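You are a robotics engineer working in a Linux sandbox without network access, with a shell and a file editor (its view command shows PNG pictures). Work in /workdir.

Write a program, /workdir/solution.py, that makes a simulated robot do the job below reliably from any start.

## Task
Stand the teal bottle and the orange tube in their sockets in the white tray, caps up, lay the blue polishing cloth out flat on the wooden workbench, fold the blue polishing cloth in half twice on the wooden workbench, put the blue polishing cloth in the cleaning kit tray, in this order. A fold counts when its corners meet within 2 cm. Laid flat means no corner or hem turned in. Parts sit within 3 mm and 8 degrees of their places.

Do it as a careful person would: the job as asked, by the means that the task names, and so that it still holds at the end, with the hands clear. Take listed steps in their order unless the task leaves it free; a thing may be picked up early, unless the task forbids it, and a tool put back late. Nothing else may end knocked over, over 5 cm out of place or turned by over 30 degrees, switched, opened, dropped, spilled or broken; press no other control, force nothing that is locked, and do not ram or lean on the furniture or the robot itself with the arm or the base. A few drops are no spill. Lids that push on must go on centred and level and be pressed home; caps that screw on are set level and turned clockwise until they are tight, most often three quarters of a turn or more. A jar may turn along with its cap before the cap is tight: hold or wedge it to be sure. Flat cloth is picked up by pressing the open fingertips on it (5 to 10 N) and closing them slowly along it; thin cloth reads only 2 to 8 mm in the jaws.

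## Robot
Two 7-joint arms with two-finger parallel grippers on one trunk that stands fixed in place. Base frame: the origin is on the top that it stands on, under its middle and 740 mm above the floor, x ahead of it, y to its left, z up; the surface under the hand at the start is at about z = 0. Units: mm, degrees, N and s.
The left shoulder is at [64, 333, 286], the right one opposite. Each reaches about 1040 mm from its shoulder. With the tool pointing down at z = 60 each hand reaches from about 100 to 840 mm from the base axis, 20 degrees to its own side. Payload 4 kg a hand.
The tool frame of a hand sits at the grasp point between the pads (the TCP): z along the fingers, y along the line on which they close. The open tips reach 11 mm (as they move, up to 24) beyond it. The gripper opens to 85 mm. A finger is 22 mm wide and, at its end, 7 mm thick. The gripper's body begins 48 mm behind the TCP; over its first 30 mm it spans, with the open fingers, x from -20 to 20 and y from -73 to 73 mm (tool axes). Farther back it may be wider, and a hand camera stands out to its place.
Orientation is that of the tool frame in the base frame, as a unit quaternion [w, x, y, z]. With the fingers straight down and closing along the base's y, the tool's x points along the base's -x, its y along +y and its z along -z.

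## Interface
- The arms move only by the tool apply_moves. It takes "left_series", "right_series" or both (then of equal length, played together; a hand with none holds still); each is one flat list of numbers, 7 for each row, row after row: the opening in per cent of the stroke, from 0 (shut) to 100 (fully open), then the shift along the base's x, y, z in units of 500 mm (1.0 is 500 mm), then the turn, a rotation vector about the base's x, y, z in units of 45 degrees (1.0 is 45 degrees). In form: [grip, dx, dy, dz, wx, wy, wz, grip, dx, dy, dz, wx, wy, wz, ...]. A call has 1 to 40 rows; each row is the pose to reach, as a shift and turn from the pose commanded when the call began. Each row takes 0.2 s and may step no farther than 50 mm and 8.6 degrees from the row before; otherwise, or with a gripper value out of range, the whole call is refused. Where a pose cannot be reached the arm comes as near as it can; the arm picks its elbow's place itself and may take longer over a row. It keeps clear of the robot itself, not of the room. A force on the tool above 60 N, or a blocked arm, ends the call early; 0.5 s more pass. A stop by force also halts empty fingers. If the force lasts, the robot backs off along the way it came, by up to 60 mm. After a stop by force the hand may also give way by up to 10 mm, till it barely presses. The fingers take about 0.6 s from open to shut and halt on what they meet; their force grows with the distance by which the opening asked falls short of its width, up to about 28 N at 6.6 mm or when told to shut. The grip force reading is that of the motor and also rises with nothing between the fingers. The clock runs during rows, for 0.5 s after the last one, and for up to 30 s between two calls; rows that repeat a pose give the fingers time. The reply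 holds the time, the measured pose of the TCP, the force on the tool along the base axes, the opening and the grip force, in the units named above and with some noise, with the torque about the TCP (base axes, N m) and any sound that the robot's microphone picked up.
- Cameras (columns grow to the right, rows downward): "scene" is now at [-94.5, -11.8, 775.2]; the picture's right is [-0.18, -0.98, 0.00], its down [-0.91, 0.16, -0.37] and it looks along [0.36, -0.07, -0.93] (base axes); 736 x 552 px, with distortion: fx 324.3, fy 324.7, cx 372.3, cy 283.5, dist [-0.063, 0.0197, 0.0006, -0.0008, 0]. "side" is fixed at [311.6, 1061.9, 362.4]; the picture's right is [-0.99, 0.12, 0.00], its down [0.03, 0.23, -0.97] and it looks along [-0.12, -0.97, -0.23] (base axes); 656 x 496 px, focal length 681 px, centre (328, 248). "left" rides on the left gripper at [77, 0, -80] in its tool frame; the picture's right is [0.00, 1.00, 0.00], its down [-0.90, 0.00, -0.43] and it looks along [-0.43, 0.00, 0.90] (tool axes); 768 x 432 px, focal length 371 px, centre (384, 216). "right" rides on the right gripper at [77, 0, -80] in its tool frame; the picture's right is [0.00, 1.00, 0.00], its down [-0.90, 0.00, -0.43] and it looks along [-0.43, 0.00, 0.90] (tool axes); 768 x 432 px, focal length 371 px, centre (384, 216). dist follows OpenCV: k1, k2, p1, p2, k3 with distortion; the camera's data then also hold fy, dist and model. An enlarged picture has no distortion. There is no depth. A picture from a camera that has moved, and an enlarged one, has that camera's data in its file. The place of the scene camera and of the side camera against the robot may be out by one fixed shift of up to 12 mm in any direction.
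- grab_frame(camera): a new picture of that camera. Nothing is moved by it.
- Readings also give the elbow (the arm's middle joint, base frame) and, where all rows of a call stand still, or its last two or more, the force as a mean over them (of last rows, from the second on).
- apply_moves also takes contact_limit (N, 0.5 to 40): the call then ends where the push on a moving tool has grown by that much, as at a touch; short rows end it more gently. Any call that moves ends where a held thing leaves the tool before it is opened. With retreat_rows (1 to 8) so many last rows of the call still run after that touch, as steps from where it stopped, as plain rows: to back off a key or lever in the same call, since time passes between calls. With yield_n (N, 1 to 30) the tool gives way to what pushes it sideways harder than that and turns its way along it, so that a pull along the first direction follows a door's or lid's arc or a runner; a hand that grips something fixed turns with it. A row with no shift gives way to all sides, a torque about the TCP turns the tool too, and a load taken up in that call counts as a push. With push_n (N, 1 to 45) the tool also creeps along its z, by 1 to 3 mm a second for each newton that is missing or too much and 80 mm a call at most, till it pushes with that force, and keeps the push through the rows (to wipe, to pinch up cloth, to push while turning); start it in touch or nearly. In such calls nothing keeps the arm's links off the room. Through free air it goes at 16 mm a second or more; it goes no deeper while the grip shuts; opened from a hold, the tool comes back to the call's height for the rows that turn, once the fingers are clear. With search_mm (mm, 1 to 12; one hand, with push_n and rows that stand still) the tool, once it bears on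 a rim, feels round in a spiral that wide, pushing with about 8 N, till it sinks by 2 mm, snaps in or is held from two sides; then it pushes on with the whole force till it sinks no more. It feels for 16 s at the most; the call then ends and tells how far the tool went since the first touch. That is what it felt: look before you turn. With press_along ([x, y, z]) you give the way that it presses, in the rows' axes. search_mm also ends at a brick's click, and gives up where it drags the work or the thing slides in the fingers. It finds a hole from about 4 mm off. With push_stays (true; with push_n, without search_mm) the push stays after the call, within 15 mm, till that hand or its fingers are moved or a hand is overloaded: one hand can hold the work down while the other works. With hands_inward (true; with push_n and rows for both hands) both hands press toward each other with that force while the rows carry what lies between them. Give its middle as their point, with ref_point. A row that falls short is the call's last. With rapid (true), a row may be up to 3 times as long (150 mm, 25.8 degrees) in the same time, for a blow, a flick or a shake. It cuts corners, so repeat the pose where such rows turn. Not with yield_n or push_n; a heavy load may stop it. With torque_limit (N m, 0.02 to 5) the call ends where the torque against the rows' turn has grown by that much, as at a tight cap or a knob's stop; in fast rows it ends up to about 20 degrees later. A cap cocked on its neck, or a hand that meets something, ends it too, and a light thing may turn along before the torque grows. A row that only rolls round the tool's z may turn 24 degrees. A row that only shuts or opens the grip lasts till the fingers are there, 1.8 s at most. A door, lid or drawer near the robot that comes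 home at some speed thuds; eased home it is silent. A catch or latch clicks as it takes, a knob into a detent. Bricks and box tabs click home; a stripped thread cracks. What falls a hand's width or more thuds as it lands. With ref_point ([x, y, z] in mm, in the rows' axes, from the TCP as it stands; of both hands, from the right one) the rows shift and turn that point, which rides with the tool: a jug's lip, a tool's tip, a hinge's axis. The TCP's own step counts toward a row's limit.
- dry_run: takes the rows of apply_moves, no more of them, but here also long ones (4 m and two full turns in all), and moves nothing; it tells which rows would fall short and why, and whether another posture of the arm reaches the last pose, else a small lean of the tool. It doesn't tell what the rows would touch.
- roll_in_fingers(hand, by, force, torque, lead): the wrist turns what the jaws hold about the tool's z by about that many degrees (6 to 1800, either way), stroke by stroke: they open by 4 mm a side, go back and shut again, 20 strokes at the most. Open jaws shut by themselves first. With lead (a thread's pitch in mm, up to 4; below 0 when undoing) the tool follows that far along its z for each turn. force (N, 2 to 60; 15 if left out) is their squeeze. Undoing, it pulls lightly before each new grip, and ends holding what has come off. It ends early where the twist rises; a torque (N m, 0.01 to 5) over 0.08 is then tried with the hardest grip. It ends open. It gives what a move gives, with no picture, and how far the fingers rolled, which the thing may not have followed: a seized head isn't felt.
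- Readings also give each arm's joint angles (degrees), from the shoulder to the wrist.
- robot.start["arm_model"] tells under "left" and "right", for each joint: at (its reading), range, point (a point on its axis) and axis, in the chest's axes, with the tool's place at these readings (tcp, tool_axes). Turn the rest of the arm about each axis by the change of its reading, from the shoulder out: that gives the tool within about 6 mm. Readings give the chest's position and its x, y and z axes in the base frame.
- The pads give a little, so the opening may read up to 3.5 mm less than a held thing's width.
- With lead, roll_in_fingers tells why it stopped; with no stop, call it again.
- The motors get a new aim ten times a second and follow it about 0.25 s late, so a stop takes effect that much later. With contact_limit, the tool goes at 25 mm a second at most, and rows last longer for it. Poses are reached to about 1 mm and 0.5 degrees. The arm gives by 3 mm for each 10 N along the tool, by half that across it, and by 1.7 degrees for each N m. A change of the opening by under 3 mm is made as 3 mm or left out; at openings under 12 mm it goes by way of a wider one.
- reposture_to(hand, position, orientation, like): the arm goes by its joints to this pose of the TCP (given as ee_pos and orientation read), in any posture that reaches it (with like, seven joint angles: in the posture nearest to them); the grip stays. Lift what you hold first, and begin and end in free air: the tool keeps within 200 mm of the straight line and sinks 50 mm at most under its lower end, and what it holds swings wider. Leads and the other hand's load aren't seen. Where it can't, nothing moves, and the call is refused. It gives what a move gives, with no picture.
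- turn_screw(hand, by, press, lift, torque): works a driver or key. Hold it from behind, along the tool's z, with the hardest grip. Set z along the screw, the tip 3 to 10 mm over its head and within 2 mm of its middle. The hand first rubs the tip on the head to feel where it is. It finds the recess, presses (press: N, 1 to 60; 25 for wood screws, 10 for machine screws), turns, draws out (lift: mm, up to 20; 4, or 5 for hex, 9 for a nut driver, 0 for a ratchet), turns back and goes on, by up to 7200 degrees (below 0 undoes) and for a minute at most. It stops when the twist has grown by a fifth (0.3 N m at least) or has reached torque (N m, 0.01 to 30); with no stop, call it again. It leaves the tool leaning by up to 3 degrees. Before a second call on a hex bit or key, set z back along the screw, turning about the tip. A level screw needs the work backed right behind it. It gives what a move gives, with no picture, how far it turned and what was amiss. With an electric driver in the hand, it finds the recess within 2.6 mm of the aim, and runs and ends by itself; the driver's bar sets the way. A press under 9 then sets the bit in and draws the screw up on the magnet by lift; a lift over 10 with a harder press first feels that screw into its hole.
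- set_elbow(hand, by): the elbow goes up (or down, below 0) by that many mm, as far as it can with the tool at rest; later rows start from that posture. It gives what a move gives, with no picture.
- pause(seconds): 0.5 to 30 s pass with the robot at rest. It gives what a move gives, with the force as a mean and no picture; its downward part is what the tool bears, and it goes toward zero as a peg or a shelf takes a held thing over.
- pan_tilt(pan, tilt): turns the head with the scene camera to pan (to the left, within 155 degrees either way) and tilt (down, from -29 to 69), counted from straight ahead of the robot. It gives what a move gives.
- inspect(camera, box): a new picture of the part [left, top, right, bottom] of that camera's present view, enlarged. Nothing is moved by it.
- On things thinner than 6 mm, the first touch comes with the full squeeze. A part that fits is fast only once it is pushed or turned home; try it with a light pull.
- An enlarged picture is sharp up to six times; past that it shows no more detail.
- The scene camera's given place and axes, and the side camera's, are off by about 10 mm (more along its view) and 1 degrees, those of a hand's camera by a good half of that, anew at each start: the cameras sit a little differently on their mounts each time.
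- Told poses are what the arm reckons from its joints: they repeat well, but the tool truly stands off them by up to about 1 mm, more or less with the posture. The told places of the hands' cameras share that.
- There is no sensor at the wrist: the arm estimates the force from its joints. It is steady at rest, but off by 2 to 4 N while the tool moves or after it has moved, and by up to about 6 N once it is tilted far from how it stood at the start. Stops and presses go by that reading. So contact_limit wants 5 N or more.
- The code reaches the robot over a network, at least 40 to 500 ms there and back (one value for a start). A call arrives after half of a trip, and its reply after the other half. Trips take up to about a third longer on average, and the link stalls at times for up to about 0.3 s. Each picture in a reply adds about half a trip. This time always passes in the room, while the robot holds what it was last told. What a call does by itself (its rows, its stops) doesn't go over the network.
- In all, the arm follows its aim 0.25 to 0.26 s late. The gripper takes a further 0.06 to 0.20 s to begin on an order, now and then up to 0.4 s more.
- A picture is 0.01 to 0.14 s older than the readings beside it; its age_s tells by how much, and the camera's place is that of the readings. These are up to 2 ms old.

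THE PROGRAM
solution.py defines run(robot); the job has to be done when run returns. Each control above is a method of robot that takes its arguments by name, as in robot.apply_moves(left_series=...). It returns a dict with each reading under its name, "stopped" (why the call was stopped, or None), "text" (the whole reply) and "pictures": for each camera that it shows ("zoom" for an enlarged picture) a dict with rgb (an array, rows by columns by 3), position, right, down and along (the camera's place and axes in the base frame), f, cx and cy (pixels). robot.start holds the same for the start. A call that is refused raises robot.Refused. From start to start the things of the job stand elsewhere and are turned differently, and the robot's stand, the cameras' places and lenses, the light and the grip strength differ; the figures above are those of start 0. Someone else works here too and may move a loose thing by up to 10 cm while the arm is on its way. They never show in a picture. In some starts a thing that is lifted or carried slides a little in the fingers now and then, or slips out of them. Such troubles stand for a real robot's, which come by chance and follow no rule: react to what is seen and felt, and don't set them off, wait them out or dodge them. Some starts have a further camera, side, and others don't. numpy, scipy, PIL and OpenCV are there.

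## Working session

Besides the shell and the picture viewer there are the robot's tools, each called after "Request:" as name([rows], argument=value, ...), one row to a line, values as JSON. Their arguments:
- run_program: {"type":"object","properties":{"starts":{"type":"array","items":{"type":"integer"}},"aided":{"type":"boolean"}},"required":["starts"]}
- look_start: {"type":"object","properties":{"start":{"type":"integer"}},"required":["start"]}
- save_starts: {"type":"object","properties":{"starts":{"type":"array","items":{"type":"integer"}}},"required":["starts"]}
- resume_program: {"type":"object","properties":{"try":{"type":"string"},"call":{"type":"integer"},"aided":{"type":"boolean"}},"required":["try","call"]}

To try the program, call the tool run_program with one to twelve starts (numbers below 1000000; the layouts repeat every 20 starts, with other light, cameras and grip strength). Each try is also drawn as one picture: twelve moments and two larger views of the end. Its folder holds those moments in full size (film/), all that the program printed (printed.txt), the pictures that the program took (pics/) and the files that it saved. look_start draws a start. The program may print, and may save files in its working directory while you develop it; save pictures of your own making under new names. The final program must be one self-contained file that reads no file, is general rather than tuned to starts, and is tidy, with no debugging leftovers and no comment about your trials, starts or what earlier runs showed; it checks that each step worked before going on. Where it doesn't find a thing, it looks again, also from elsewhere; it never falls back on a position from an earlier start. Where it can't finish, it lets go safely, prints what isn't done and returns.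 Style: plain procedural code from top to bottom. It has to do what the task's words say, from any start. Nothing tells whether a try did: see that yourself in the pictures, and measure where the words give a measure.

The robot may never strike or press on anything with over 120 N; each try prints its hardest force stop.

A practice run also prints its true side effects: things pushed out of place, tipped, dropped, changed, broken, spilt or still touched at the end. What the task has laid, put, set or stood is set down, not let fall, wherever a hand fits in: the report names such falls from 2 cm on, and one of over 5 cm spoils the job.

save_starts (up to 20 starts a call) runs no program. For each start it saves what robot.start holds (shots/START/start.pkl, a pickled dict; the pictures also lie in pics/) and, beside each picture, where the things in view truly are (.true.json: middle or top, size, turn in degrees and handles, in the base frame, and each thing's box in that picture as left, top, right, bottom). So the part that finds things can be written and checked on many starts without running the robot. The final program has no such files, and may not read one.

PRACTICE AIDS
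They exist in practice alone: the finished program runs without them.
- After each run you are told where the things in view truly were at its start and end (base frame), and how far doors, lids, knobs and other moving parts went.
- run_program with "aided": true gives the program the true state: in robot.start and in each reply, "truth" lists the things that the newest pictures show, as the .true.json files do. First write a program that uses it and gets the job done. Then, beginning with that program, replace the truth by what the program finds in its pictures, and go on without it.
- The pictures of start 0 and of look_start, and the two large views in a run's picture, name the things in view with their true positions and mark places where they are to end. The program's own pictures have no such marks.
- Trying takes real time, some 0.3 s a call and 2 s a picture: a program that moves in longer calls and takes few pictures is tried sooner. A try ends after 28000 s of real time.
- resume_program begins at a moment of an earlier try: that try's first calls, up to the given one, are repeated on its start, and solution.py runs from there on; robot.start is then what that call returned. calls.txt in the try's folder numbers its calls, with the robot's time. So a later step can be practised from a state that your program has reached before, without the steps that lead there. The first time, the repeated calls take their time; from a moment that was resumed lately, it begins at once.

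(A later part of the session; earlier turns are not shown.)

```bash
cd /workdir; ls; wc -l src/*; cat mk.sh; cat src/a_base.py
```

```text
kin.py
last.sh
mk.sh
mont.py
pics
runs
shots
solution.py
src
src_036
src_old
start0
t
v
  414 src/a_base.py
  225 src/b_sight.py
  178 src/c_parts.py
  330 src/d_cloth.py
   66 src/dbg.py
   43 src/e_job.py
 1256 total
#!/bin/bash
cd /workdir; cat src/[a-z]_*.py src/dbg.py "$1" > solution.py; python3 -c "import ast;ast.parse(open('solution.py').read())"
import numpy as np
import cv2
from scipy.optimize import least_squares
from scipy.spatial.transform import Rotation

UP = np.array([0.0, 0.0, 1.0])
AHEAD = np.array([1.0, 0.0])
LEFT = np.array([0.0, 1.0])
DOWN = np.diag([-1.0, 1.0, -1.0])
HANDS = ("left", "right")
SIDE = {"left": 1.0, "right": -1.0}
STROKE = 85.0
CEILING = 555.0          # joint centres stay this low, under the wall shelf
WALL_MARGIN = 75.0       # and this far from the wall behind the bench
CLEAR = 175.0            # a hand this high passes over everything on the bench
WRIST_EASE = 97.5        # bent further, the wrist makes the elbow give way
SLACK = 1.5              # of an arm's margins, so much may be used up in need
FLOOR = 4.0              # height of the tray's floor
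CLOTH = 290.0            # side of the square cloth

UPRIGHT = np.array([-105.0, 15.0, -68.0, 125.0, 16.0, 55.0, 133.0])
READY = np.array([-89.0, 65.0, -121.0, 127.0, 52.0, 97.0, 133.0])
CAMERA = np.array([77.0, 0.0, -80.0])
WRIST = 310.0            # from the TCP back to the wrist's middle
PLAIN = 2.2              # a ring's edges stand out from the rest of the picture by this much

WOOD = np.array([0.667, 0.529, 0.392], np.float32)
COLOURS = {              # hue range, saturation range and least value, once the bench is made WOOD
    "teal": ((150, 198), (0.25, 1), 0.12),
    "orange": ((5, 32), (0.63, 1), 0.3),
    "blue": ((199, 250), (0.12, 1), 0.08),
    "white": ((0, 360), (0, 0.24), 0.42),
    "wood": ((15, 50), (0.27, 0.62), 0.3),
    "bright": ((0, 360), (0.27, 1), 0.08),
}

state = {}


class Trouble(Exception):
    """A step that cannot be carried on."""


class Slip(Trouble):
    """What the fingers held has left them."""


# ---------------------------------------------------------------- geometry

def unit(v):
    v = np.asarray(v, float)
    return v / max(np.linalg.norm(v), 1e-9)


def turn(vector):
    return Rotation.from_rotvec(np.asarray(vector, float), degrees=True).as_matrix()


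def turn_between(r0, r1):
    return Rotation.from_matrix(r1 @ r0.T).as_rotvec(degrees=True)


def heading(v):
    return np.degrees(np.arctan2(v[1], v[0]))


def toward(angle):
    return np.array([np.cos(np.radians(angle)), np.sin(np.radians(angle))])


def wrap(angle, period=360.0):
    return (angle + period / 2) % period - period / 2


def at(xy, z):
    return np.array([xy[0], xy[1], z], float)


def attitude(yaw, lean=0.0):
    """Fingers down with the camera looking toward yaw; lean swings the tips that way."""
    return turn([0, 0, yaw]) @ turn([0, -lean, 0]) @ DOWN


def tip_reach(gap):
    """How far the fingertips stand beyond the TCP at this opening."""
    return np.sqrt(57.0 ** 2 - (gap / 2 - 6.0) ** 2) - 32.8


# -------------------------------------------------------------------- arms

def call(name, **arguments):
    try:
        reply = getattr(state["robot"], name)(**arguments)
    except state["robot"].Refused as refusal:
        raise Trouble(f"the robot refused a move: {refusal}")
    if "left_ee_pos" in reply:
        state["now"] = reply
    return reply


def pose(hand):
    w, x, y, z = state["now"][hand + "_orientation"]
    return np.array(state["now"][hand + "_ee_pos"], float), Rotation.from_quat([x, y, z, w]).as_matrix()


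def joints(hand):
    return np.array(state["now"][hand + "_joint angles"], float)


def gap(hand):
    return state["now"][hand + "_finger_gap"]


def force(hand):
    return np.array(state["now"][hand + "_contact_force"], float)


def forward(hand, q):
    """Tool place, tool axes, joint points and joint axes for these joint angles."""
    model = state["model"][hand]
    r, t = np.eye(3), state["chest"].copy()
    points, axes = [], []
    for p, a, change in zip(np.array(model["point"]), np.array(model["axis"]), np.asarray(q) - model["at"]):
        points.append(r @ p + t)
        axes.append(r @ a)
        step = cv2.Rodrigues(a * np.radians(change))[0]
        t = t + r @ (p - step @ p)
        r = r @ step
    return r @ model["tcp"] + t, r @ np.array(model["tool_axes"]).T, np.array(points), np.array(axes)


def jacobian_of(hand, q):
    p, r, points, axes = forward(hand, q)
    return p, r, np.vstack([np.cross(axes, p - points).T / 1000, axes.T])


def follow(hand, q, goal, relief=0.8):
    """The posture in which the arm reaches a nearby pose: with the least motion, and easing a sharply bent wrist."""
    for _ in range(2):
        p, r, jacobian = jacobian_of(hand, q)
        error = np.r_[(goal[0] - p) / 1000, cv2.Rodrigues(goal[1] @ r.T)[0].ravel()]
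        inverse = jacobian.T @ np.linalg.inv(jacobian @ jacobian.T + 1e-5 * np.eye(6))
        ease = relief * (np.clip(q[5], -WRIST_EASE, WRIST_EASE) - q[5])
        q = q + np.degrees(inverse @ error) + (np.eye(7) - inverse @ jacobian)[:, 5] * ease
    return q


def elbow_height(hand, q):
    return forward(hand, q)[2][3, 2]


def swung(hand, q, rise):
    """The posture after the elbow has gone up by that much with the tool at rest."""
    goal, height = forward(hand, q)[:2], elbow_height(hand, q) + rise
    for _ in range(12):
        free = np.linalg.svd(jacobian_of(hand, q)[2])[2][-1]
        missing, slope = height - elbow_height(hand, q), elbow_height(hand, q + free) - elbow_height(hand, q)
        if abs(missing) < 3 or abs(slope) < 0.2:
            break
        q = follow(hand, q + free * np.clip(missing / slope, -12, 12), goal, 0.0)
    return q


def room(hand, q, level=CEILING):
    """A posture's margin, in about degrees, to joint stops, shelf, wall and bench; less if the elbow rose from level."""
    limits = np.array(state["model"][hand]["range"])
    points = forward(hand, q)[2]
    ceiling = CEILING - 0.3 * max(0.0, points[3, 2] - level)
    margins = [(q - limits[:, 0]).min() - 3, (limits[:, 1] - q).min() - 3, (points[3, 2] - 180) / 4, -15 - q[2]]
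    for x, _, z in points[[3, 5]]:
        margins += [(ceiling - z) / 4, (state["wall"] - WALL_MARGIN - x) / 4]
    return min(margins)


def rooms_along(hand, q, poses, least):
    """The arm's margin at each of these poses, as far as it stays above the least."""
    level, rooms = elbow_height(hand, q), []
    for goal in poses:
        q = follow(hand, q, goal)
        rooms.append(room(hand, q, level))
        if rooms[-1] < least:
            return rooms[:-1]
    return rooms


def best_elbow(hand, q, poses):
    """The elbow shift after which the arm gets farthest along these poses, and how many of them it then reaches."""
    best = (0, 0)
    for slack in (0.0, SLACK):
        least = min(-slack, room(hand, q) - 0.5)
        for rise in (0, -50, 50, -100, 100, -150, 150):
            posture = swung(hand, q, rise)
            count = len(rooms_along(hand, posture, poses, least)) if room(hand, posture) >= least else 0
            if count == len(poses):
                return rise, count
            if count > best[1]:
                best = (rise, count)
        if best[1]:
            break
    return best


def best_posture(hand, route):
    """The posture for a route's first pose that leaves the arm the most room along the rest, or None."""
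    q = READY
    for goal in steps({hand: forward(hand, q)[:2]}, {hand: route[:1]}, 300.0)[hand]:
        q = follow(hand, q, goal, 0.0)
    poses = steps({hand: route[0]}, {hand: route}, 220.0)[hand]
    best = (-SLACK, None)
    for way in (1, -1):
        posture, free = q, way * np.linalg.svd(jacobian_of(hand, q)[2])[2][-1]
        for _ in range(16):
            ahead = np.linalg.svd(jacobian_of(hand, posture)[2])[2][-1]
            free = ahead * np.sign(ahead @ free)
            posture = wrap(follow(hand, posture + 8 * free, route[0], 0.0))
            if room(hand, posture) > best[0] and np.linalg.norm(forward(hand, posture)[0] - route[0][0]) < 2:
                rooms = rooms_along(hand, posture, poses, best[0])
                if len(rooms) == len(poses):
                    best = (min(room(hand, posture), *rooms), posture)
    return best[1]


def steps(starts, routes, speed):
    """Cuts the legs (place, axes, opening) of each hand's route into rows of equal count."""
    rows = {hand: [] for hand in routes}
    last = dict(starts)
    for leg in range(len(next(iter(routes.values())))):
        count = 1
        for hand, route in routes.items():
            (p0, r0), (p1, r1) = last[hand][:2], route[leg][:2]
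            count = max(count, np.linalg.norm(p1 - p0) / (speed * 0.2), np.linalg.norm(turn_between(r0, r1)) / 8.0)
        count = int(np.ceil(count))
        for hand, route in routes.items():
            (p0, r0), (p1, r1, opening) = last[hand][:2], route[leg]
            spin = turn_between(r0, r1)
            for share in np.arange(1, count + 1) / count:
                rows[hand].append((p0 + share * (p1 - p0), turn(share * spin) @ r0, opening))
            last[hand] = route[leg]
    return rows


def play(rows, **options):
    """Sends rows of (place, axes, opening in mm) for one or both hands. True if a touch ended them."""
    base = {hand: pose(hand) for hand in rows}
    first = steps(base, {hand: rows[hand][:1] for hand in rows}, 240.0)
    rows = {hand: first[hand] + rows[hand][1:] for hand in rows}
    while any(rows.values()):
        count = 40
        for hand in rows:
            turns = [np.linalg.norm(turn_between(base[hand][1], row[1])) for row in rows[hand]]
            count = min(count, next((i for i, angle in enumerate(turns) if angle > 120), len(turns)))
        series = {}
        for hand in rows:
            flat = []
            for p, r, opening in rows[hand][:count]:
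                flat += [np.clip(100 * opening / STROKE, 0, 100), *((p - base[hand][0]) / 500),
                         *(turn_between(base[hand][1], r) / 45)]
            series[hand + "_series"] = [float(v) for v in flat]
            base[hand], state["opening"][hand] = (p, r), opening
        stopped = call("apply_moves", **series, **options)["stopped"]
        trace(state["now"], list(rows), base) #DBG
        if stopped:
            if "left the tool" in stopped:
                raise Slip(stopped)
            if not {"contact_limit", "search_mm"} & set(options):
                raise Trouble(stopped)
            return True
        rows = {hand: rows[hand][count:] for hand in rows}
    return False


def leg(hand, p, r=None, opening=None):
    return (np.asarray(p, float), pose(hand)[1] if r is None else r,
            state["opening"][hand] if opening is None else opening)


def travel(routes, speed=220.0, **options):
    """Takes one or both hands along their legs, moving an elbow where it would be in the way."""
    rows = steps({hand: pose(hand) for hand in routes}, routes, speed)
    while any(rows.values()):
        count = min(len(poses) for poses in rows.values())
        for hand in rows:
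            rise, reached = best_elbow(hand, joints(hand), rows[hand])
            if rise:
                print('  elbow', hand, rise, reached, len(rows[hand])) #DBG
                call("set_elbow", hand=hand, by=float(rise))
                least = min(-SLACK, room(hand, joints(hand)) - 0.5)
                reached = len(rooms_along(hand, joints(hand), rows[hand][:reached], least))
            count = min(count, reached)
        if count == 0:
            raise Trouble("an arm has no way to its next pose")
        if play({hand: rows[hand][:count] for hand in rows}, **options):
            return True
        if any(np.linalg.norm(pose(hand)[0] - rows[hand][count - 1][0]) > 25 for hand in rows):
            raise Trouble("an arm fell short of its pose")
        rows = {hand: rows[hand][count:] for hand in rows}
    return False


def move(hand, p, r=None, opening=None, speed=220.0, **options):
    return travel({hand: [leg(hand, p, r, opening)]}, speed, **options)


def raised(step):
    """The leg at a height that clears everything on the bench."""
    return (at(step[0], max(step[0][2], CLEAR)), *step[1:])


def swing(goals, then={}):
    """Takes hands over the bench to their goals: straight if the arm has room, also for the legs then, else by its joints."""
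    routes = {}
    for hand in sorted(goals, reverse=True):
        here, goal = leg(hand, *pose(hand)), goals[hand]
        far = np.linalg.norm((goal[0] - here[0])[:2]) > 180
        route = [raised(here), raised(goal), goal] if far else [goal]
        poses = steps({hand: here}, {hand: route + then.get(hand, [])}, 220.0)[hand]
        if len(rooms_along(hand, joints(hand), poses, 1.0)) < len(poses):
            posture = best_posture(hand, [raised(goal), goal] + then.get(hand, []))
            if posture is None:
                raise Trouble("an arm has no posture for its next pose")
            if here[0][2] < CLEAR - 20:
                travel({hand: [raised(here)]})
            reposture(hand, posture)
            route = [goal]
        routes[hand] = route
    count = max(len(route) for route in routes.values())
    travel({hand: (route + route[-1:] * count)[:count] for hand, route in routes.items()})


def set_fingers(hands, opening):
    play({hand: [(*pose(hand), opening)] for hand in hands})


def reposture(hand, q):
    p, r, _, _ = forward(hand, q)
    x, y, z, w = Rotation.from_matrix(r).as_quat()
    reply = call("reposture_to", hand=hand, position=p.tolist(), orientation=[w, x, y, z], like=[float(v) for v in q])
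    print('  reposture', I(q), 'got', I(joints(hand))) #DBG
    trace(reply, [hand]) #DBG


def lower_elbows():
    """Draws both hands out from under the shelf and swings the elbows out and down."""
    starts = {hand: pose(hand) for hand in HANDS}

    def wrist_roll(hand, route):
        q = joints(hand)
        for row in steps(starts, {hand: route}, 200.0)[hand]:
            q = follow(hand, q, row)
        return abs(q[6])

    routes = {}
    for hand in HANDS:
        options = [[(np.array([230.0, SIDE[hand] * 520, 200.0]), attitude(SIDE[hand] * yaw), STROKE)]
                   for yaw in (0, 40, 80)]
        routes[hand] = min(options, key=lambda route: wrist_roll(hand, route))
    play(steps(starts, routes, 200.0))
    for hand in HANDS:
        for posture, rise in ((UPRIGHT, 100.0), (READY, -200.0)):
            try:
                reposture(hand, posture)
            except Trouble:
                print('refused', hand, rise) #DBG
                call("set_elbow", hand=hand, by=rise)
                reposture(hand, posture)


def tipped(r, way, angle):
    """The attitude with the wrist tipped toward that way."""
    return turn(np.cross(UP, at(way, 0)) * angle) @ r


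def tip_leg(hand, tip, r, opening=None):
    """A leg given by the place of the fingertips."""
    opening = state["opening"][hand] if opening is None else opening
    return leg(hand, np.asarray(tip, float) - r[:, 2] * tip_reach(opening), r, opening)


def tip_of(hand):
    p, r = pose(hand)
    return p + r[:, 2] * tip_reach(gap(hand))


def holding(hand):
    return state["opening"][hand] == 0 and gap(hand) > 1.0


def upright(hand):
    """The hand's attitude with the fingers straight down."""
    return attitude(heading(pose(hand)[1][:, 1]) - 90)


def withdraw():
    """Lowers what the hands still hold, lets go of it and takes them up from the bench."""
    for hand in HANDS:
        try:
            if holding(hand) and tip_of(hand)[2] > 45:
                travel({hand: [tip_leg(hand, at(tip_of(hand), 30), upright(hand))]}, 100.0, contact_limit=8)
        except Trouble as trouble:
            print(f"The {hand} hand could not go down: {trouble}")
    for hand in HANDS:
        try:
            set_fingers([hand], min(STROKE, gap(hand) + 25))
        except Trouble as trouble:
            print(f"The {hand} hand could not open: {trouble}")
    for hand in HANDS:
        try:
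            p = pose(hand)[0]
            if p[2] < 170:
                travel({hand: [leg(hand, at(p, max(p[2], 110))), leg(hand, at(p, 190), upright(hand))]}, 150.0)
        except Trouble as trouble:
            print(f"The {hand} hand could not rise: {trouble}")
```

```bash
cd /workdir; cat src/d_cloth.py; cat src/e_job.py
```

```text
# -------------------------------------------------------- seeing the cloth

def see_cloth(view, z=2.0):
    """The outline of the cloth."""
    rgb, cells = overhead(view, view["position"] + 400 * view["axes"][:, 2], 450, z, 1.0)
    found = patches(morph(coloured(rgb, "blue"), cv2.MORPH_OPEN, 3), 4000)
    if not found:
        return None
    contour = max(cv2.findContours(found[0].astype(np.uint8), cv2.RETR_EXTERNAL, cv2.CHAIN_APPROX_NONE)[0], key=len)
    return cells[contour[:, 0, 1], contour[:, 0, 0]]


def see_wall(view):
    """Notes where the bench ends at the wall, if the picture shows it."""
    rgb, cells = overhead(view, (720, view["position"][1] + 120), 120, 0, 2.0)
    wood = np.nonzero(coloured(rgb, "wood").mean(1) > 0.5)[0]
    if len(wood) > 10 and wood[-1] < len(rgb) - 15 and rgb[wood[-1] + 12].any(1).mean() > 0.8:
        state["wall"] = cells[wood[-1], 0, 0]


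def overview(place):
    """Parks the left hand and sees the cloth's outline from above with the right one."""
    others = [(420, 60), (420, -130), (420, 200), (300, 60)]
    for _ in range(7):
        place = np.clip(place, (280, -330), (520, 200))
        p, r = viewpoint(at(place - 48 * LEFT, 0), -90, -36, 400)
        travel({"right": [leg("right", p, r, STROKE)],
                "left": [leg("left", [330, max(370, place[1] + 300), 180], attitude(20), STROKE)]})
        view = look()
        see_wall(view)
        outline = see_cloth(view)
        if outline is None and not others:
            break
        middle = others.pop(0) if outline is None else np.clip(rectangle(outline)[0], (280, -330), (520, 200))
        if outline is not None and np.linalg.norm(middle - place) < 55:
            return outline
        place = middle
    raise Trouble("the cloth was not found")


def fit_line(points):
    """A point and the direction of the line through these points, and their scatter about it."""
    middle = points.mean(0)
    _, spread, axes = np.linalg.svd(points - middle, full_matrices=False)
    return middle, axes[0], spread[-1] / np.sqrt(len(points))


def meeting(a, b):
    return a[0] + a[1] * np.linalg.lstsq(np.c_[a[1], -b[1]], b[0] - a[0], rcond=None)[0][0]


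def quadrilateral(outline):
    """Where the outline's four sides meet: far left, near left, near right and far right."""
    middle, axis, _, _ = rectangle(outline)
    lines = []
    for angle in wrap(heading(axis), 90) + np.arange(4) * 90:
        out, along = (outline - middle) @ toward(angle), (outline - middle) @ toward(angle + 90)
        side = outline[(out > 0) & (np.abs(along) < 0.75 * along.max())]
        lines.append(fit_line(side if len(side) > 5 else outline[out > 0]))
    return np.array([meeting(lines[i], lines[(i + 1) % 4]) for i in range(4)])


def outermost(outline, guess, a, b):
    """The corner of the tightest right angle, open against a and b, round the outline near the guess."""
    distances = np.linalg.norm(outline - guess, axis=1)
    near = outline[distances < distances.min() + 30]
    return np.linalg.solve([a, b], [np.percentile(near @ a, 95), np.percentile(near @ b, 95)])


def free_corners(outline):
    """The sharp right angles of an outline, best first: their flaw, tip and heading into the cloth."""
    found = []
    for i, point in enumerate(outline):
        edges = [fit_line(outline[(i + way * np.arange(3, 28)) % len(outline)]) for way in (1, -1)]
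        a, b = (edge[1] * np.sign(edge[1] @ (edge[0] - point)) for edge in edges)
        if abs(a @ b) < 0.6:
            tip, inward = meeting(*edges), unit(a + b)
            if depth_in(outline, tip + 15 * inward) > 0:
                flaw = edges[0][2] + edges[1][2] + 4 * abs(a @ b) + np.linalg.norm(tip - point) / 3
                found.append((flaw, tip, heading(inward)))
    corners = []
    for corner in sorted(found, key=lambda corner: corner[0]):
        if all(np.linalg.norm(corner[1] - other[1]) > 40 for other in corners):
            corners.append(corner)
    return corners


def shape_of(outline):
    """What the outline shows: the cloth "flat", in "half", in "quarters" or "crumpled"."""
    corners = quadrilateral(outline)
    sides = np.linalg.norm(corners - np.roll(corners, 1, 0), axis=1) / CLOTH
    missing = max(np.linalg.norm(outline - corner, axis=1).min() for corner in corners)
    print('shape', np.round(sides * CLOTH), round(missing), 'wall', round(state["wall"])) #DBG
    whole, halved = np.abs(sides - 1) < 0.09, np.abs(sides - 0.49) < 0.11
    if np.all(np.abs(sides - 1) < 0.05) and missing < 19:
        return "flat"
    if whole[::2].all() and halved[1::2].all() and missing < 25:
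        return "half"
    if halved.all() and missing < 30:
        return "quarters"
    return "crumpled"


def unmoved(outline, spot):
    """Whether the right camera still finds the cloth's outline round this spot where it was."""
    rgb, cells = overhead(look(), spot, 42, 3, 3.0)
    depth = np.array([depth_in(outline, cell) for cell in cells.reshape(-1, 2)])
    wrong = np.where(depth > 0, coloured(rgb, "wood").ravel(), coloured(rgb, "blue").ravel())
    print('  unmoved %.3f' % np.mean(wrong & (np.abs(depth) > 8))) #DBG
    return np.mean(wrong & (np.abs(depth) > 8)) < 0.06


# ------------------------------------------------------- handling the cloth

def hover(outline, tips, axes, widths):
    """Brings the open hands over their spots and makes sure that the cloth is still under them."""
    travel({hand: [tip_leg(hand, at(tips[hand], 60), axes[hand], widths[hand])] for hand in tips})
    if "right" in tips and not unmoved(outline, tips["right"][:2]):
        raise Trouble("the cloth has been moved")


def gather(rows, push):
    """Plays rows that close pressed fingers on the cloth. A pleat that gives way between them is no slip."""
    try:
        play(rows, push_n=push)
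    except Slip:
        play({hand: [(*pose(hand), 0)] * 3 for hand in rows}, push_n=push)


def pinch(outline, spots, axes, width, push):
    """Presses the open fingertips on the cloth and closes them evenly along it."""
    hover(outline, spots, axes, dict.fromkeys(spots, width))
    hands = list(spots)
    for width in (width, width + 6):
        travel({hand: [tip_leg(hand, at(spots[hand], z), axes[hand], width) for z in (14, 7)] for hand in hands})
        openings = [width] * 4 + [0.7 * width, 0.4 * width] + [0] * 3
        gather({hand: [(*pose(hand), opening) for opening in openings] for hand in hands}, push)
        hands = [hand for hand in hands if not holding(hand)]
        if not hands:
            return
        print('missed', hands) #DBG
        travel({hand: [tip_leg(hand, at(spots[hand], 25), axes[hand], width)] for hand in hands})
    raise Trouble("the fingers took up no cloth")


def nip(outline, edges, inward, depths, axes, push, roll):
    """Takes up all layers at an edge: one finger stays on the cloth, the other rolls in from the bare bench."""
    def place(hand, opening):
        r = tipped(axes[hand], -inward, np.degrees(np.arctan2(roll, max(opening, 14) + 7)))
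        outward = unit(np.cross(r[:, 2], np.cross(at(-inward, 0), r[:, 2])))
        return at(edges[hand] + depths[hand] * inward, 0) + outward * opening / 2, r

    widths = {hand: depths[hand] + 7 + roll for hand in edges}
    first = {hand: place(hand, widths[hand]) for hand in edges}
    hover(outline, {hand: first[hand][0] for hand in edges}, {hand: first[hand][1] for hand in edges}, widths)
    travel({hand: [tip_leg(hand, first[hand][0] + (9 + roll / 2) * UP, first[hand][1])] for hand in edges})
    asked = [1, 1, 1, 1, 0.8, 0.6, 0.4, 0.24, 0, 0, 0]
    reached = [1, 1, 1, 0.8, 0.6, 0.4, 0.24, 0.1, 0.1, 0.1, 0.1]
    rows = {hand: [] for hand in edges}
    for hand in edges:
        origin = pose(hand)[0] + 14 * first[hand][1][:, 2] - first[hand][0]
        for share, lagging in zip(asked, reached):
            tip, r = place(hand, lagging * widths[hand])
            rows[hand].append((origin + tip - 14 * r[:, 2], r, share * widths[hand]))
    gather(rows, push)
    print('held', [gap(hand) for hand in edges]) #DBG
    if not all(holding(hand) for hand in edges):
        raise Trouble("the fingers took up no cloth")


def let_go(axes, way, opening):
    """Opens the fingers on the laid cloth and draws them out of it."""
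    set_fingers(axes, opening)
    travel({hand: [leg(hand, pose(hand)[0] - 30 * pose(hand)[1][:, 2] + at(8 * way, 0)),
                   leg(hand, at(pose(hand)[0][:2] + 25 * way, 110), axes[hand])] for hand in axes})


def smooth(ends, axes, way, floor=0.0):
    """Strokes the top layers out to these ends: one finger holds them while the other opens away from it."""
    def stroke(hand, short, z, opening):
        return tip_leg(hand, at(ends[hand] - short * way, floor + z), tipped(axes[hand], way, -4), opening)

    travel({hand: [stroke(hand, 72, 55, 0), stroke(hand, 72, 4, 0)] for hand in ends}, 160.0)
    play({hand: [stroke(hand, 72 - opening / 2, 4 + opening / 29, opening) for opening in np.arange(1, 10) * 80 / 9]
          for hand in ends})
    travel({hand: [stroke(hand, 32, 50, 80), stroke(hand, 10, 55, 0)] for hand in ends})
    dbg_report('opened') #DBG
    r = tipped(axes["right"], way, 15)
    travel({"right": [tip_leg("right", at(ends["right"] - 4 * way, floor + z), r, 0) for z in (35, 2, 2, 2, 2, 55)]}, 100.0)


def work_middle():
    """The line on the bench, beside the tray, along which the cloth is worked."""
    return float(np.clip(state["tray"]["middle"][1] + 420, 20, 45))


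def spread(outline):
    """Lifts the cloth by two corners, lets it hang out and lays it by drawing it forward over the bench."""
    corners = free_corners(outline)
    print('corners', [(round(f, 1), *np.round(p), round(b)) for f, p, b in corners[:4]]) #DBG
    pairs = [dict(left=a, right=b) for a in corners for b in corners
             if a[1][1] > b[1][1] and 130 < np.linalg.norm(a[1] - b[1]) < 1.05 * CLOTH]
    if pairs:
        chosen = min(pairs, key=lambda pair: sum(flaw - tip[0] / 100 for flaw, tip, _ in pair.values()))
    else:
        tip = outline[outline[:, 0].argmax()]
        chosen = dict(right=corners[0] if corners else (0, tip, heading(outline.mean(0) - tip)))
    spots, first, last = {}, {}, {}
    for hand, (_, tip, inward) in chosen.items():
        inward += V['twist'][hand] #DBG
        spots[hand] = tip + 7 * toward(inward)
        yaw = SIDE[hand] * (wrap(SIDE[hand] * inward + 90 - 20, 180) + 20)
        first[hand] = attitude(yaw)
        last[hand] = attitude(yaw + wrap(-SIDE[hand] * 45 - yaw, 180))
    pinch(outline, spots, first, 54, 8)
    middle, half = work_middle(), CLOTH / 2 - 20

    def hold(hand, x, z, tilt, slant=0.0):
        across, sag = half * toward(slant)
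        tip = [x, middle + SIDE[hand] * across, z - 2 * sag * (hand == "right")]
        return tip_leg(hand, tip, turn([0.3 * slant, 0, 0]) @ tipped(last[hand], AHEAD, tilt))

    travel({hand: [leg(hand, at(pose(hand)[0], 110)), hold(hand, 320, 200, 20), hold(hand, 200, 282, 38)]
            for hand in spots}, 150.0)
    # Hanging askew for a moment takes some of the skew out of the weave.
    travel({hand: [hold(hand, 200, 312, 45, V['slant'])] * 3 + [hold(hand, 200, 282, 38)] for hand in spots}, 150.0)
    path = ((295, 238, 26), (470, 62, 8), (525, 28, V['tilt'] / 2), (545, 26, V['tilt']))
    travel({hand: [hold(hand, *point) for point in path] for hand in spots}, 130.0)
    set_fingers(spots, 40)
    travel({hand: [leg(hand, at(pose(hand)[0], 80))] for hand in spots})
    return np.array([425, middle])


def fold_once(outline):
    """Lifts the flat cloth by the ends of its middle line, so that it hangs in half, and lays it toward the robot."""
    far_left, near_left, near_right, far_right = quadrilateral(outline)
    across, ahead = unit(near_left - near_right), unit(far_left - near_left + far_right - near_right)
    near_left, near_right = outermost(outline, near_left, -ahead, across), outermost(outline, near_right, -ahead, -across)
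    print('near', I(near_left), I(near_right)) #DBG
    across = unit(near_left - near_right)
    middle = (near_left + near_right) / 2 + CLOTH / 2 * ahead
    spots = {hand: middle + SIDE[hand] * (CLOTH / 2 - 15) * across for hand in HANDS}
    pinch(outline, spots, {hand: attitude(heading(across) - 90 + SIDE[hand] * 90) for hand in HANDS}, 68, 9)
    dbg_pinched() #DBG
    axes = {hand: attitude(SIDE[hand] * 90) for hand in HANDS}
    crease = np.array([360.0, work_middle()])

    def hold(hand, short, z, tilt):
        tip = crease + short * AHEAD + SIDE[hand] * (CLOTH / 2 - 15) * LEFT
        return tip_leg(hand, at(tip, z), tipped(axes[hand], -AHEAD, tilt))

    travel({hand: [tip_leg(hand, at(tip_of(hand), 137), pose(hand)[1]), hold(hand, 207, 132, 18)] for hand in HANDS}, 140.0)
    path = ((97, 98, 18), (47, 58, 15), (15, 24, 15), (0, 7, 15))
    travel({hand: [hold(hand, *point) for point in path] for hand in HANDS}, 110.0)
    dbg_report('half held') #DBG
    let_go(axes, -AHEAD / 2, 30)
    return crease + 58 * AHEAD


def fold_again(outline):
    """Takes the strip's left end at both its corners, turns it over onto the right end and smooths it."""
    far_left, near_left, near_right, far_right = quadrilateral(outline)
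    way = unit(far_right - far_left)
    out = toward(heading(way) + 90)
    axes = {"right": attitude(heading(out) - 180, 6), "left": attitude(heading(out), 6)}
    edges = {"right": outermost(outline, far_left, -way, out) - V['side'] * out}
    apart = max(88.0, (edges["right"] - near_left) @ out - 20)
    edges["left"] = near_left + ((edges["right"] - near_left) @ out - apart) * out
    ends = {"right": outermost(outline, far_right, way, out) - V['side'] * out - V['short'] * way}
    ends["left"] = near_right + ((ends["right"] - near_right) @ out - apart) * out
    print('apart %d' % apart) #DBG
    depths = {"right": V['depth'], "left": 41}
    travel({"right": [leg("right", at(edges["right"] + 220 * way, 170), attitude(-150))],
            "left": [leg("left", at(edges["left"] - 100 * way - 25 * out, 150), attitude(10))]})
    nip(outline, edges, way, depths, axes, 9, 1.2)
    dbg_report('nipped') #DBG

    def hold(hand, share, z, turned):
        first, last = edges[hand] + (depths[hand] - 2) * way, ends[hand] - (depths[hand] - {"right": 13, "left": 7}[hand]) * way
        r = tipped(axes[hand], way, turned * {"right": 55, "left": 31}[hand])
        return tip_leg(hand, at(first + share * (last - first), z), r)

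    path = ((0.04, 30, 0), (0.2, 68, 0.1), (0.45, 84, 0.45), (0.7, 72, 0.8), (0.9, 42, 0.93), (1, 21, 1))
    travel({hand: [hold(hand, *point) for point in path] for hand in HANDS}, 125.0)
    dbg_report('laid') #DBG
    set_fingers(HANDS, 24)
    travel({hand: [leg(hand, pose(hand)[0] + at(25 * way, 6)), leg(hand, pose(hand)[0] + at(45 * way, 30)),
                   tip_leg(hand, at(ends[hand] - 50 * way, 65), axes[hand], 0)] for hand in HANDS}, 110.0)
    smooth({"right": ends["right"] + 2 * out, "left": ends["left"] + 4 * out}, axes, way)
    travel({"left": [leg("left", at(ends["left"] - 340 * way - 20 * out, 150), attitude(20), STROKE)],
            "right": [leg("right", at(ends["right"], 170), attitude(-140), STROKE)]})
    return ends["right"] - 70 * way - 50 * out


def compartment():
    """The middle of the tray's large compartment."""
    tray = state["tray"]
    divider = (state["sockets"]["teal"][:2] - tray["middle"]) @ tray["axis"] + 34
    return tray["middle"] + (divider + tray["length"] / 2 - 2) / 2 * tray["axis"]


def put_away(outline):
    """Takes the folded cloth by its last crease, draws it over the tray's rim and lays it inside."""
    far_left, near_left, _, _ = quadrilateral(outline)
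    lead = toward(heading(far_left - near_left) + 90)
    edge = far_left + V['along'] * (near_left - far_left)
    beside = outline[np.abs((outline - edge) @ unit(far_left - near_left)) < 14]
    edge = edge + lead * ((beside @ lead).max() - edge @ lead)
    way = toward(heading(state["tray"]["axis"]) - 90)
    rim = compartment() - state["tray"]["width"] / 2 * way + (0.5 - V['along']) * 135 * toward(heading(way) - 90)
    yaw, depth = heading(lead) - 90, V['D']
    tail = edge @ lead - (outline @ lead).min() - depth
    first, last = attitude(yaw), attitude(heading(way) - 90)

    def hold(inside, z, tilt):
        return tip_leg("right", at(rim + inside * way, z), tipped(last, way, tilt), 0)

    here = edge - depth * lead
    carry = [tip_leg("right", at(here - 20 * lead, 60), first, 0), tip_leg("right", at(here - 30 * lead, tail + 60), first, 0),
             hold(-30, tail + 60, 28), hold(-25, tail + 12, 30)]
    lay = [hold(40, tail - 5, 25), hold(72, 62, 20), hold(tail + 5, 35, 15), hold(tail + 32, FLOOR + 8, 15)]
    swing({"right": tip_leg("right", at(here, 120), first, depth + 10)}, {"right": [tip_leg("right", at(here, 0), first)] + carry + lay})
    nip(outline, {"right": edge}, -lead, {"right": depth}, {"right": first}, 10, V['roll'])
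    dbg_report('  nipped') #DBG
    travel({"right": carry}, 150.0)
    dbg_hang() #DBG
    travel({"right": lay}, 100.0)
    dbg_report('  laid') #DBG
    let_go({"right": last}, 0.3 * way, 30)
    return compartment()
# ----------------------------------------------------------------- the job

def lies_in_tray():
    """Whether the cloth lies, still folded, within the tray's large compartment."""
    outline = see_cloth(view_from(at(compartment(), 0), -90, -25, 300), 8)
    if outline is None:
        return False
    along = state["tray"]["axis"]
    reach = np.abs((outline - compartment()) @ np.array([along, [-along[1], along[0]]]).T).max()
    print('reach %d' % reach) #DBG
    return reach < 102 and shape_of(outline) == "quarters"


def do_cloth():
    """Takes the cloth on from shape to shape; from the start again where a step has not given its shape."""
    shapes = ["crumpled", "flat", "half", "quarters"]
    actions = [spread, fold_once, fold_again, put_away]
    place, stage = np.array([380.0, work_middle()]), 0
    for _ in range(V['rounds']):
        outline = overview(place)
        if clear_of_tray(outline) < 10:
            break
        seen = shapes.index(shape_of(outline))
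        if stage or _: dbg_report(shapes[stage + 1] if stage < 3 else 'again', False) #DBG
        stage = seen if seen <= stage + 1 else 0
        try:
            place = actions[stage](outline)
        except Trouble as trouble:
            print(f"Working on the cloth ({shapes[stage]}): {trouble}")
            withdraw()
            place = rectangle(outline)[0]
        if stage == 3 and lies_in_tray():
            return
    raise Trouble("the cloth is not lying folded in the tray")


def begin(robot):
    start = robot.start
    state.update(robot=robot, now=start, model=start["arm_model"], chest=np.array(start["chest position"], float),
                 opening=dict.fromkeys(HANDS, STROKE), mount=np.zeros(6), wall=715.0, parts={})
    as_view(start["pictures"]["right"])
```

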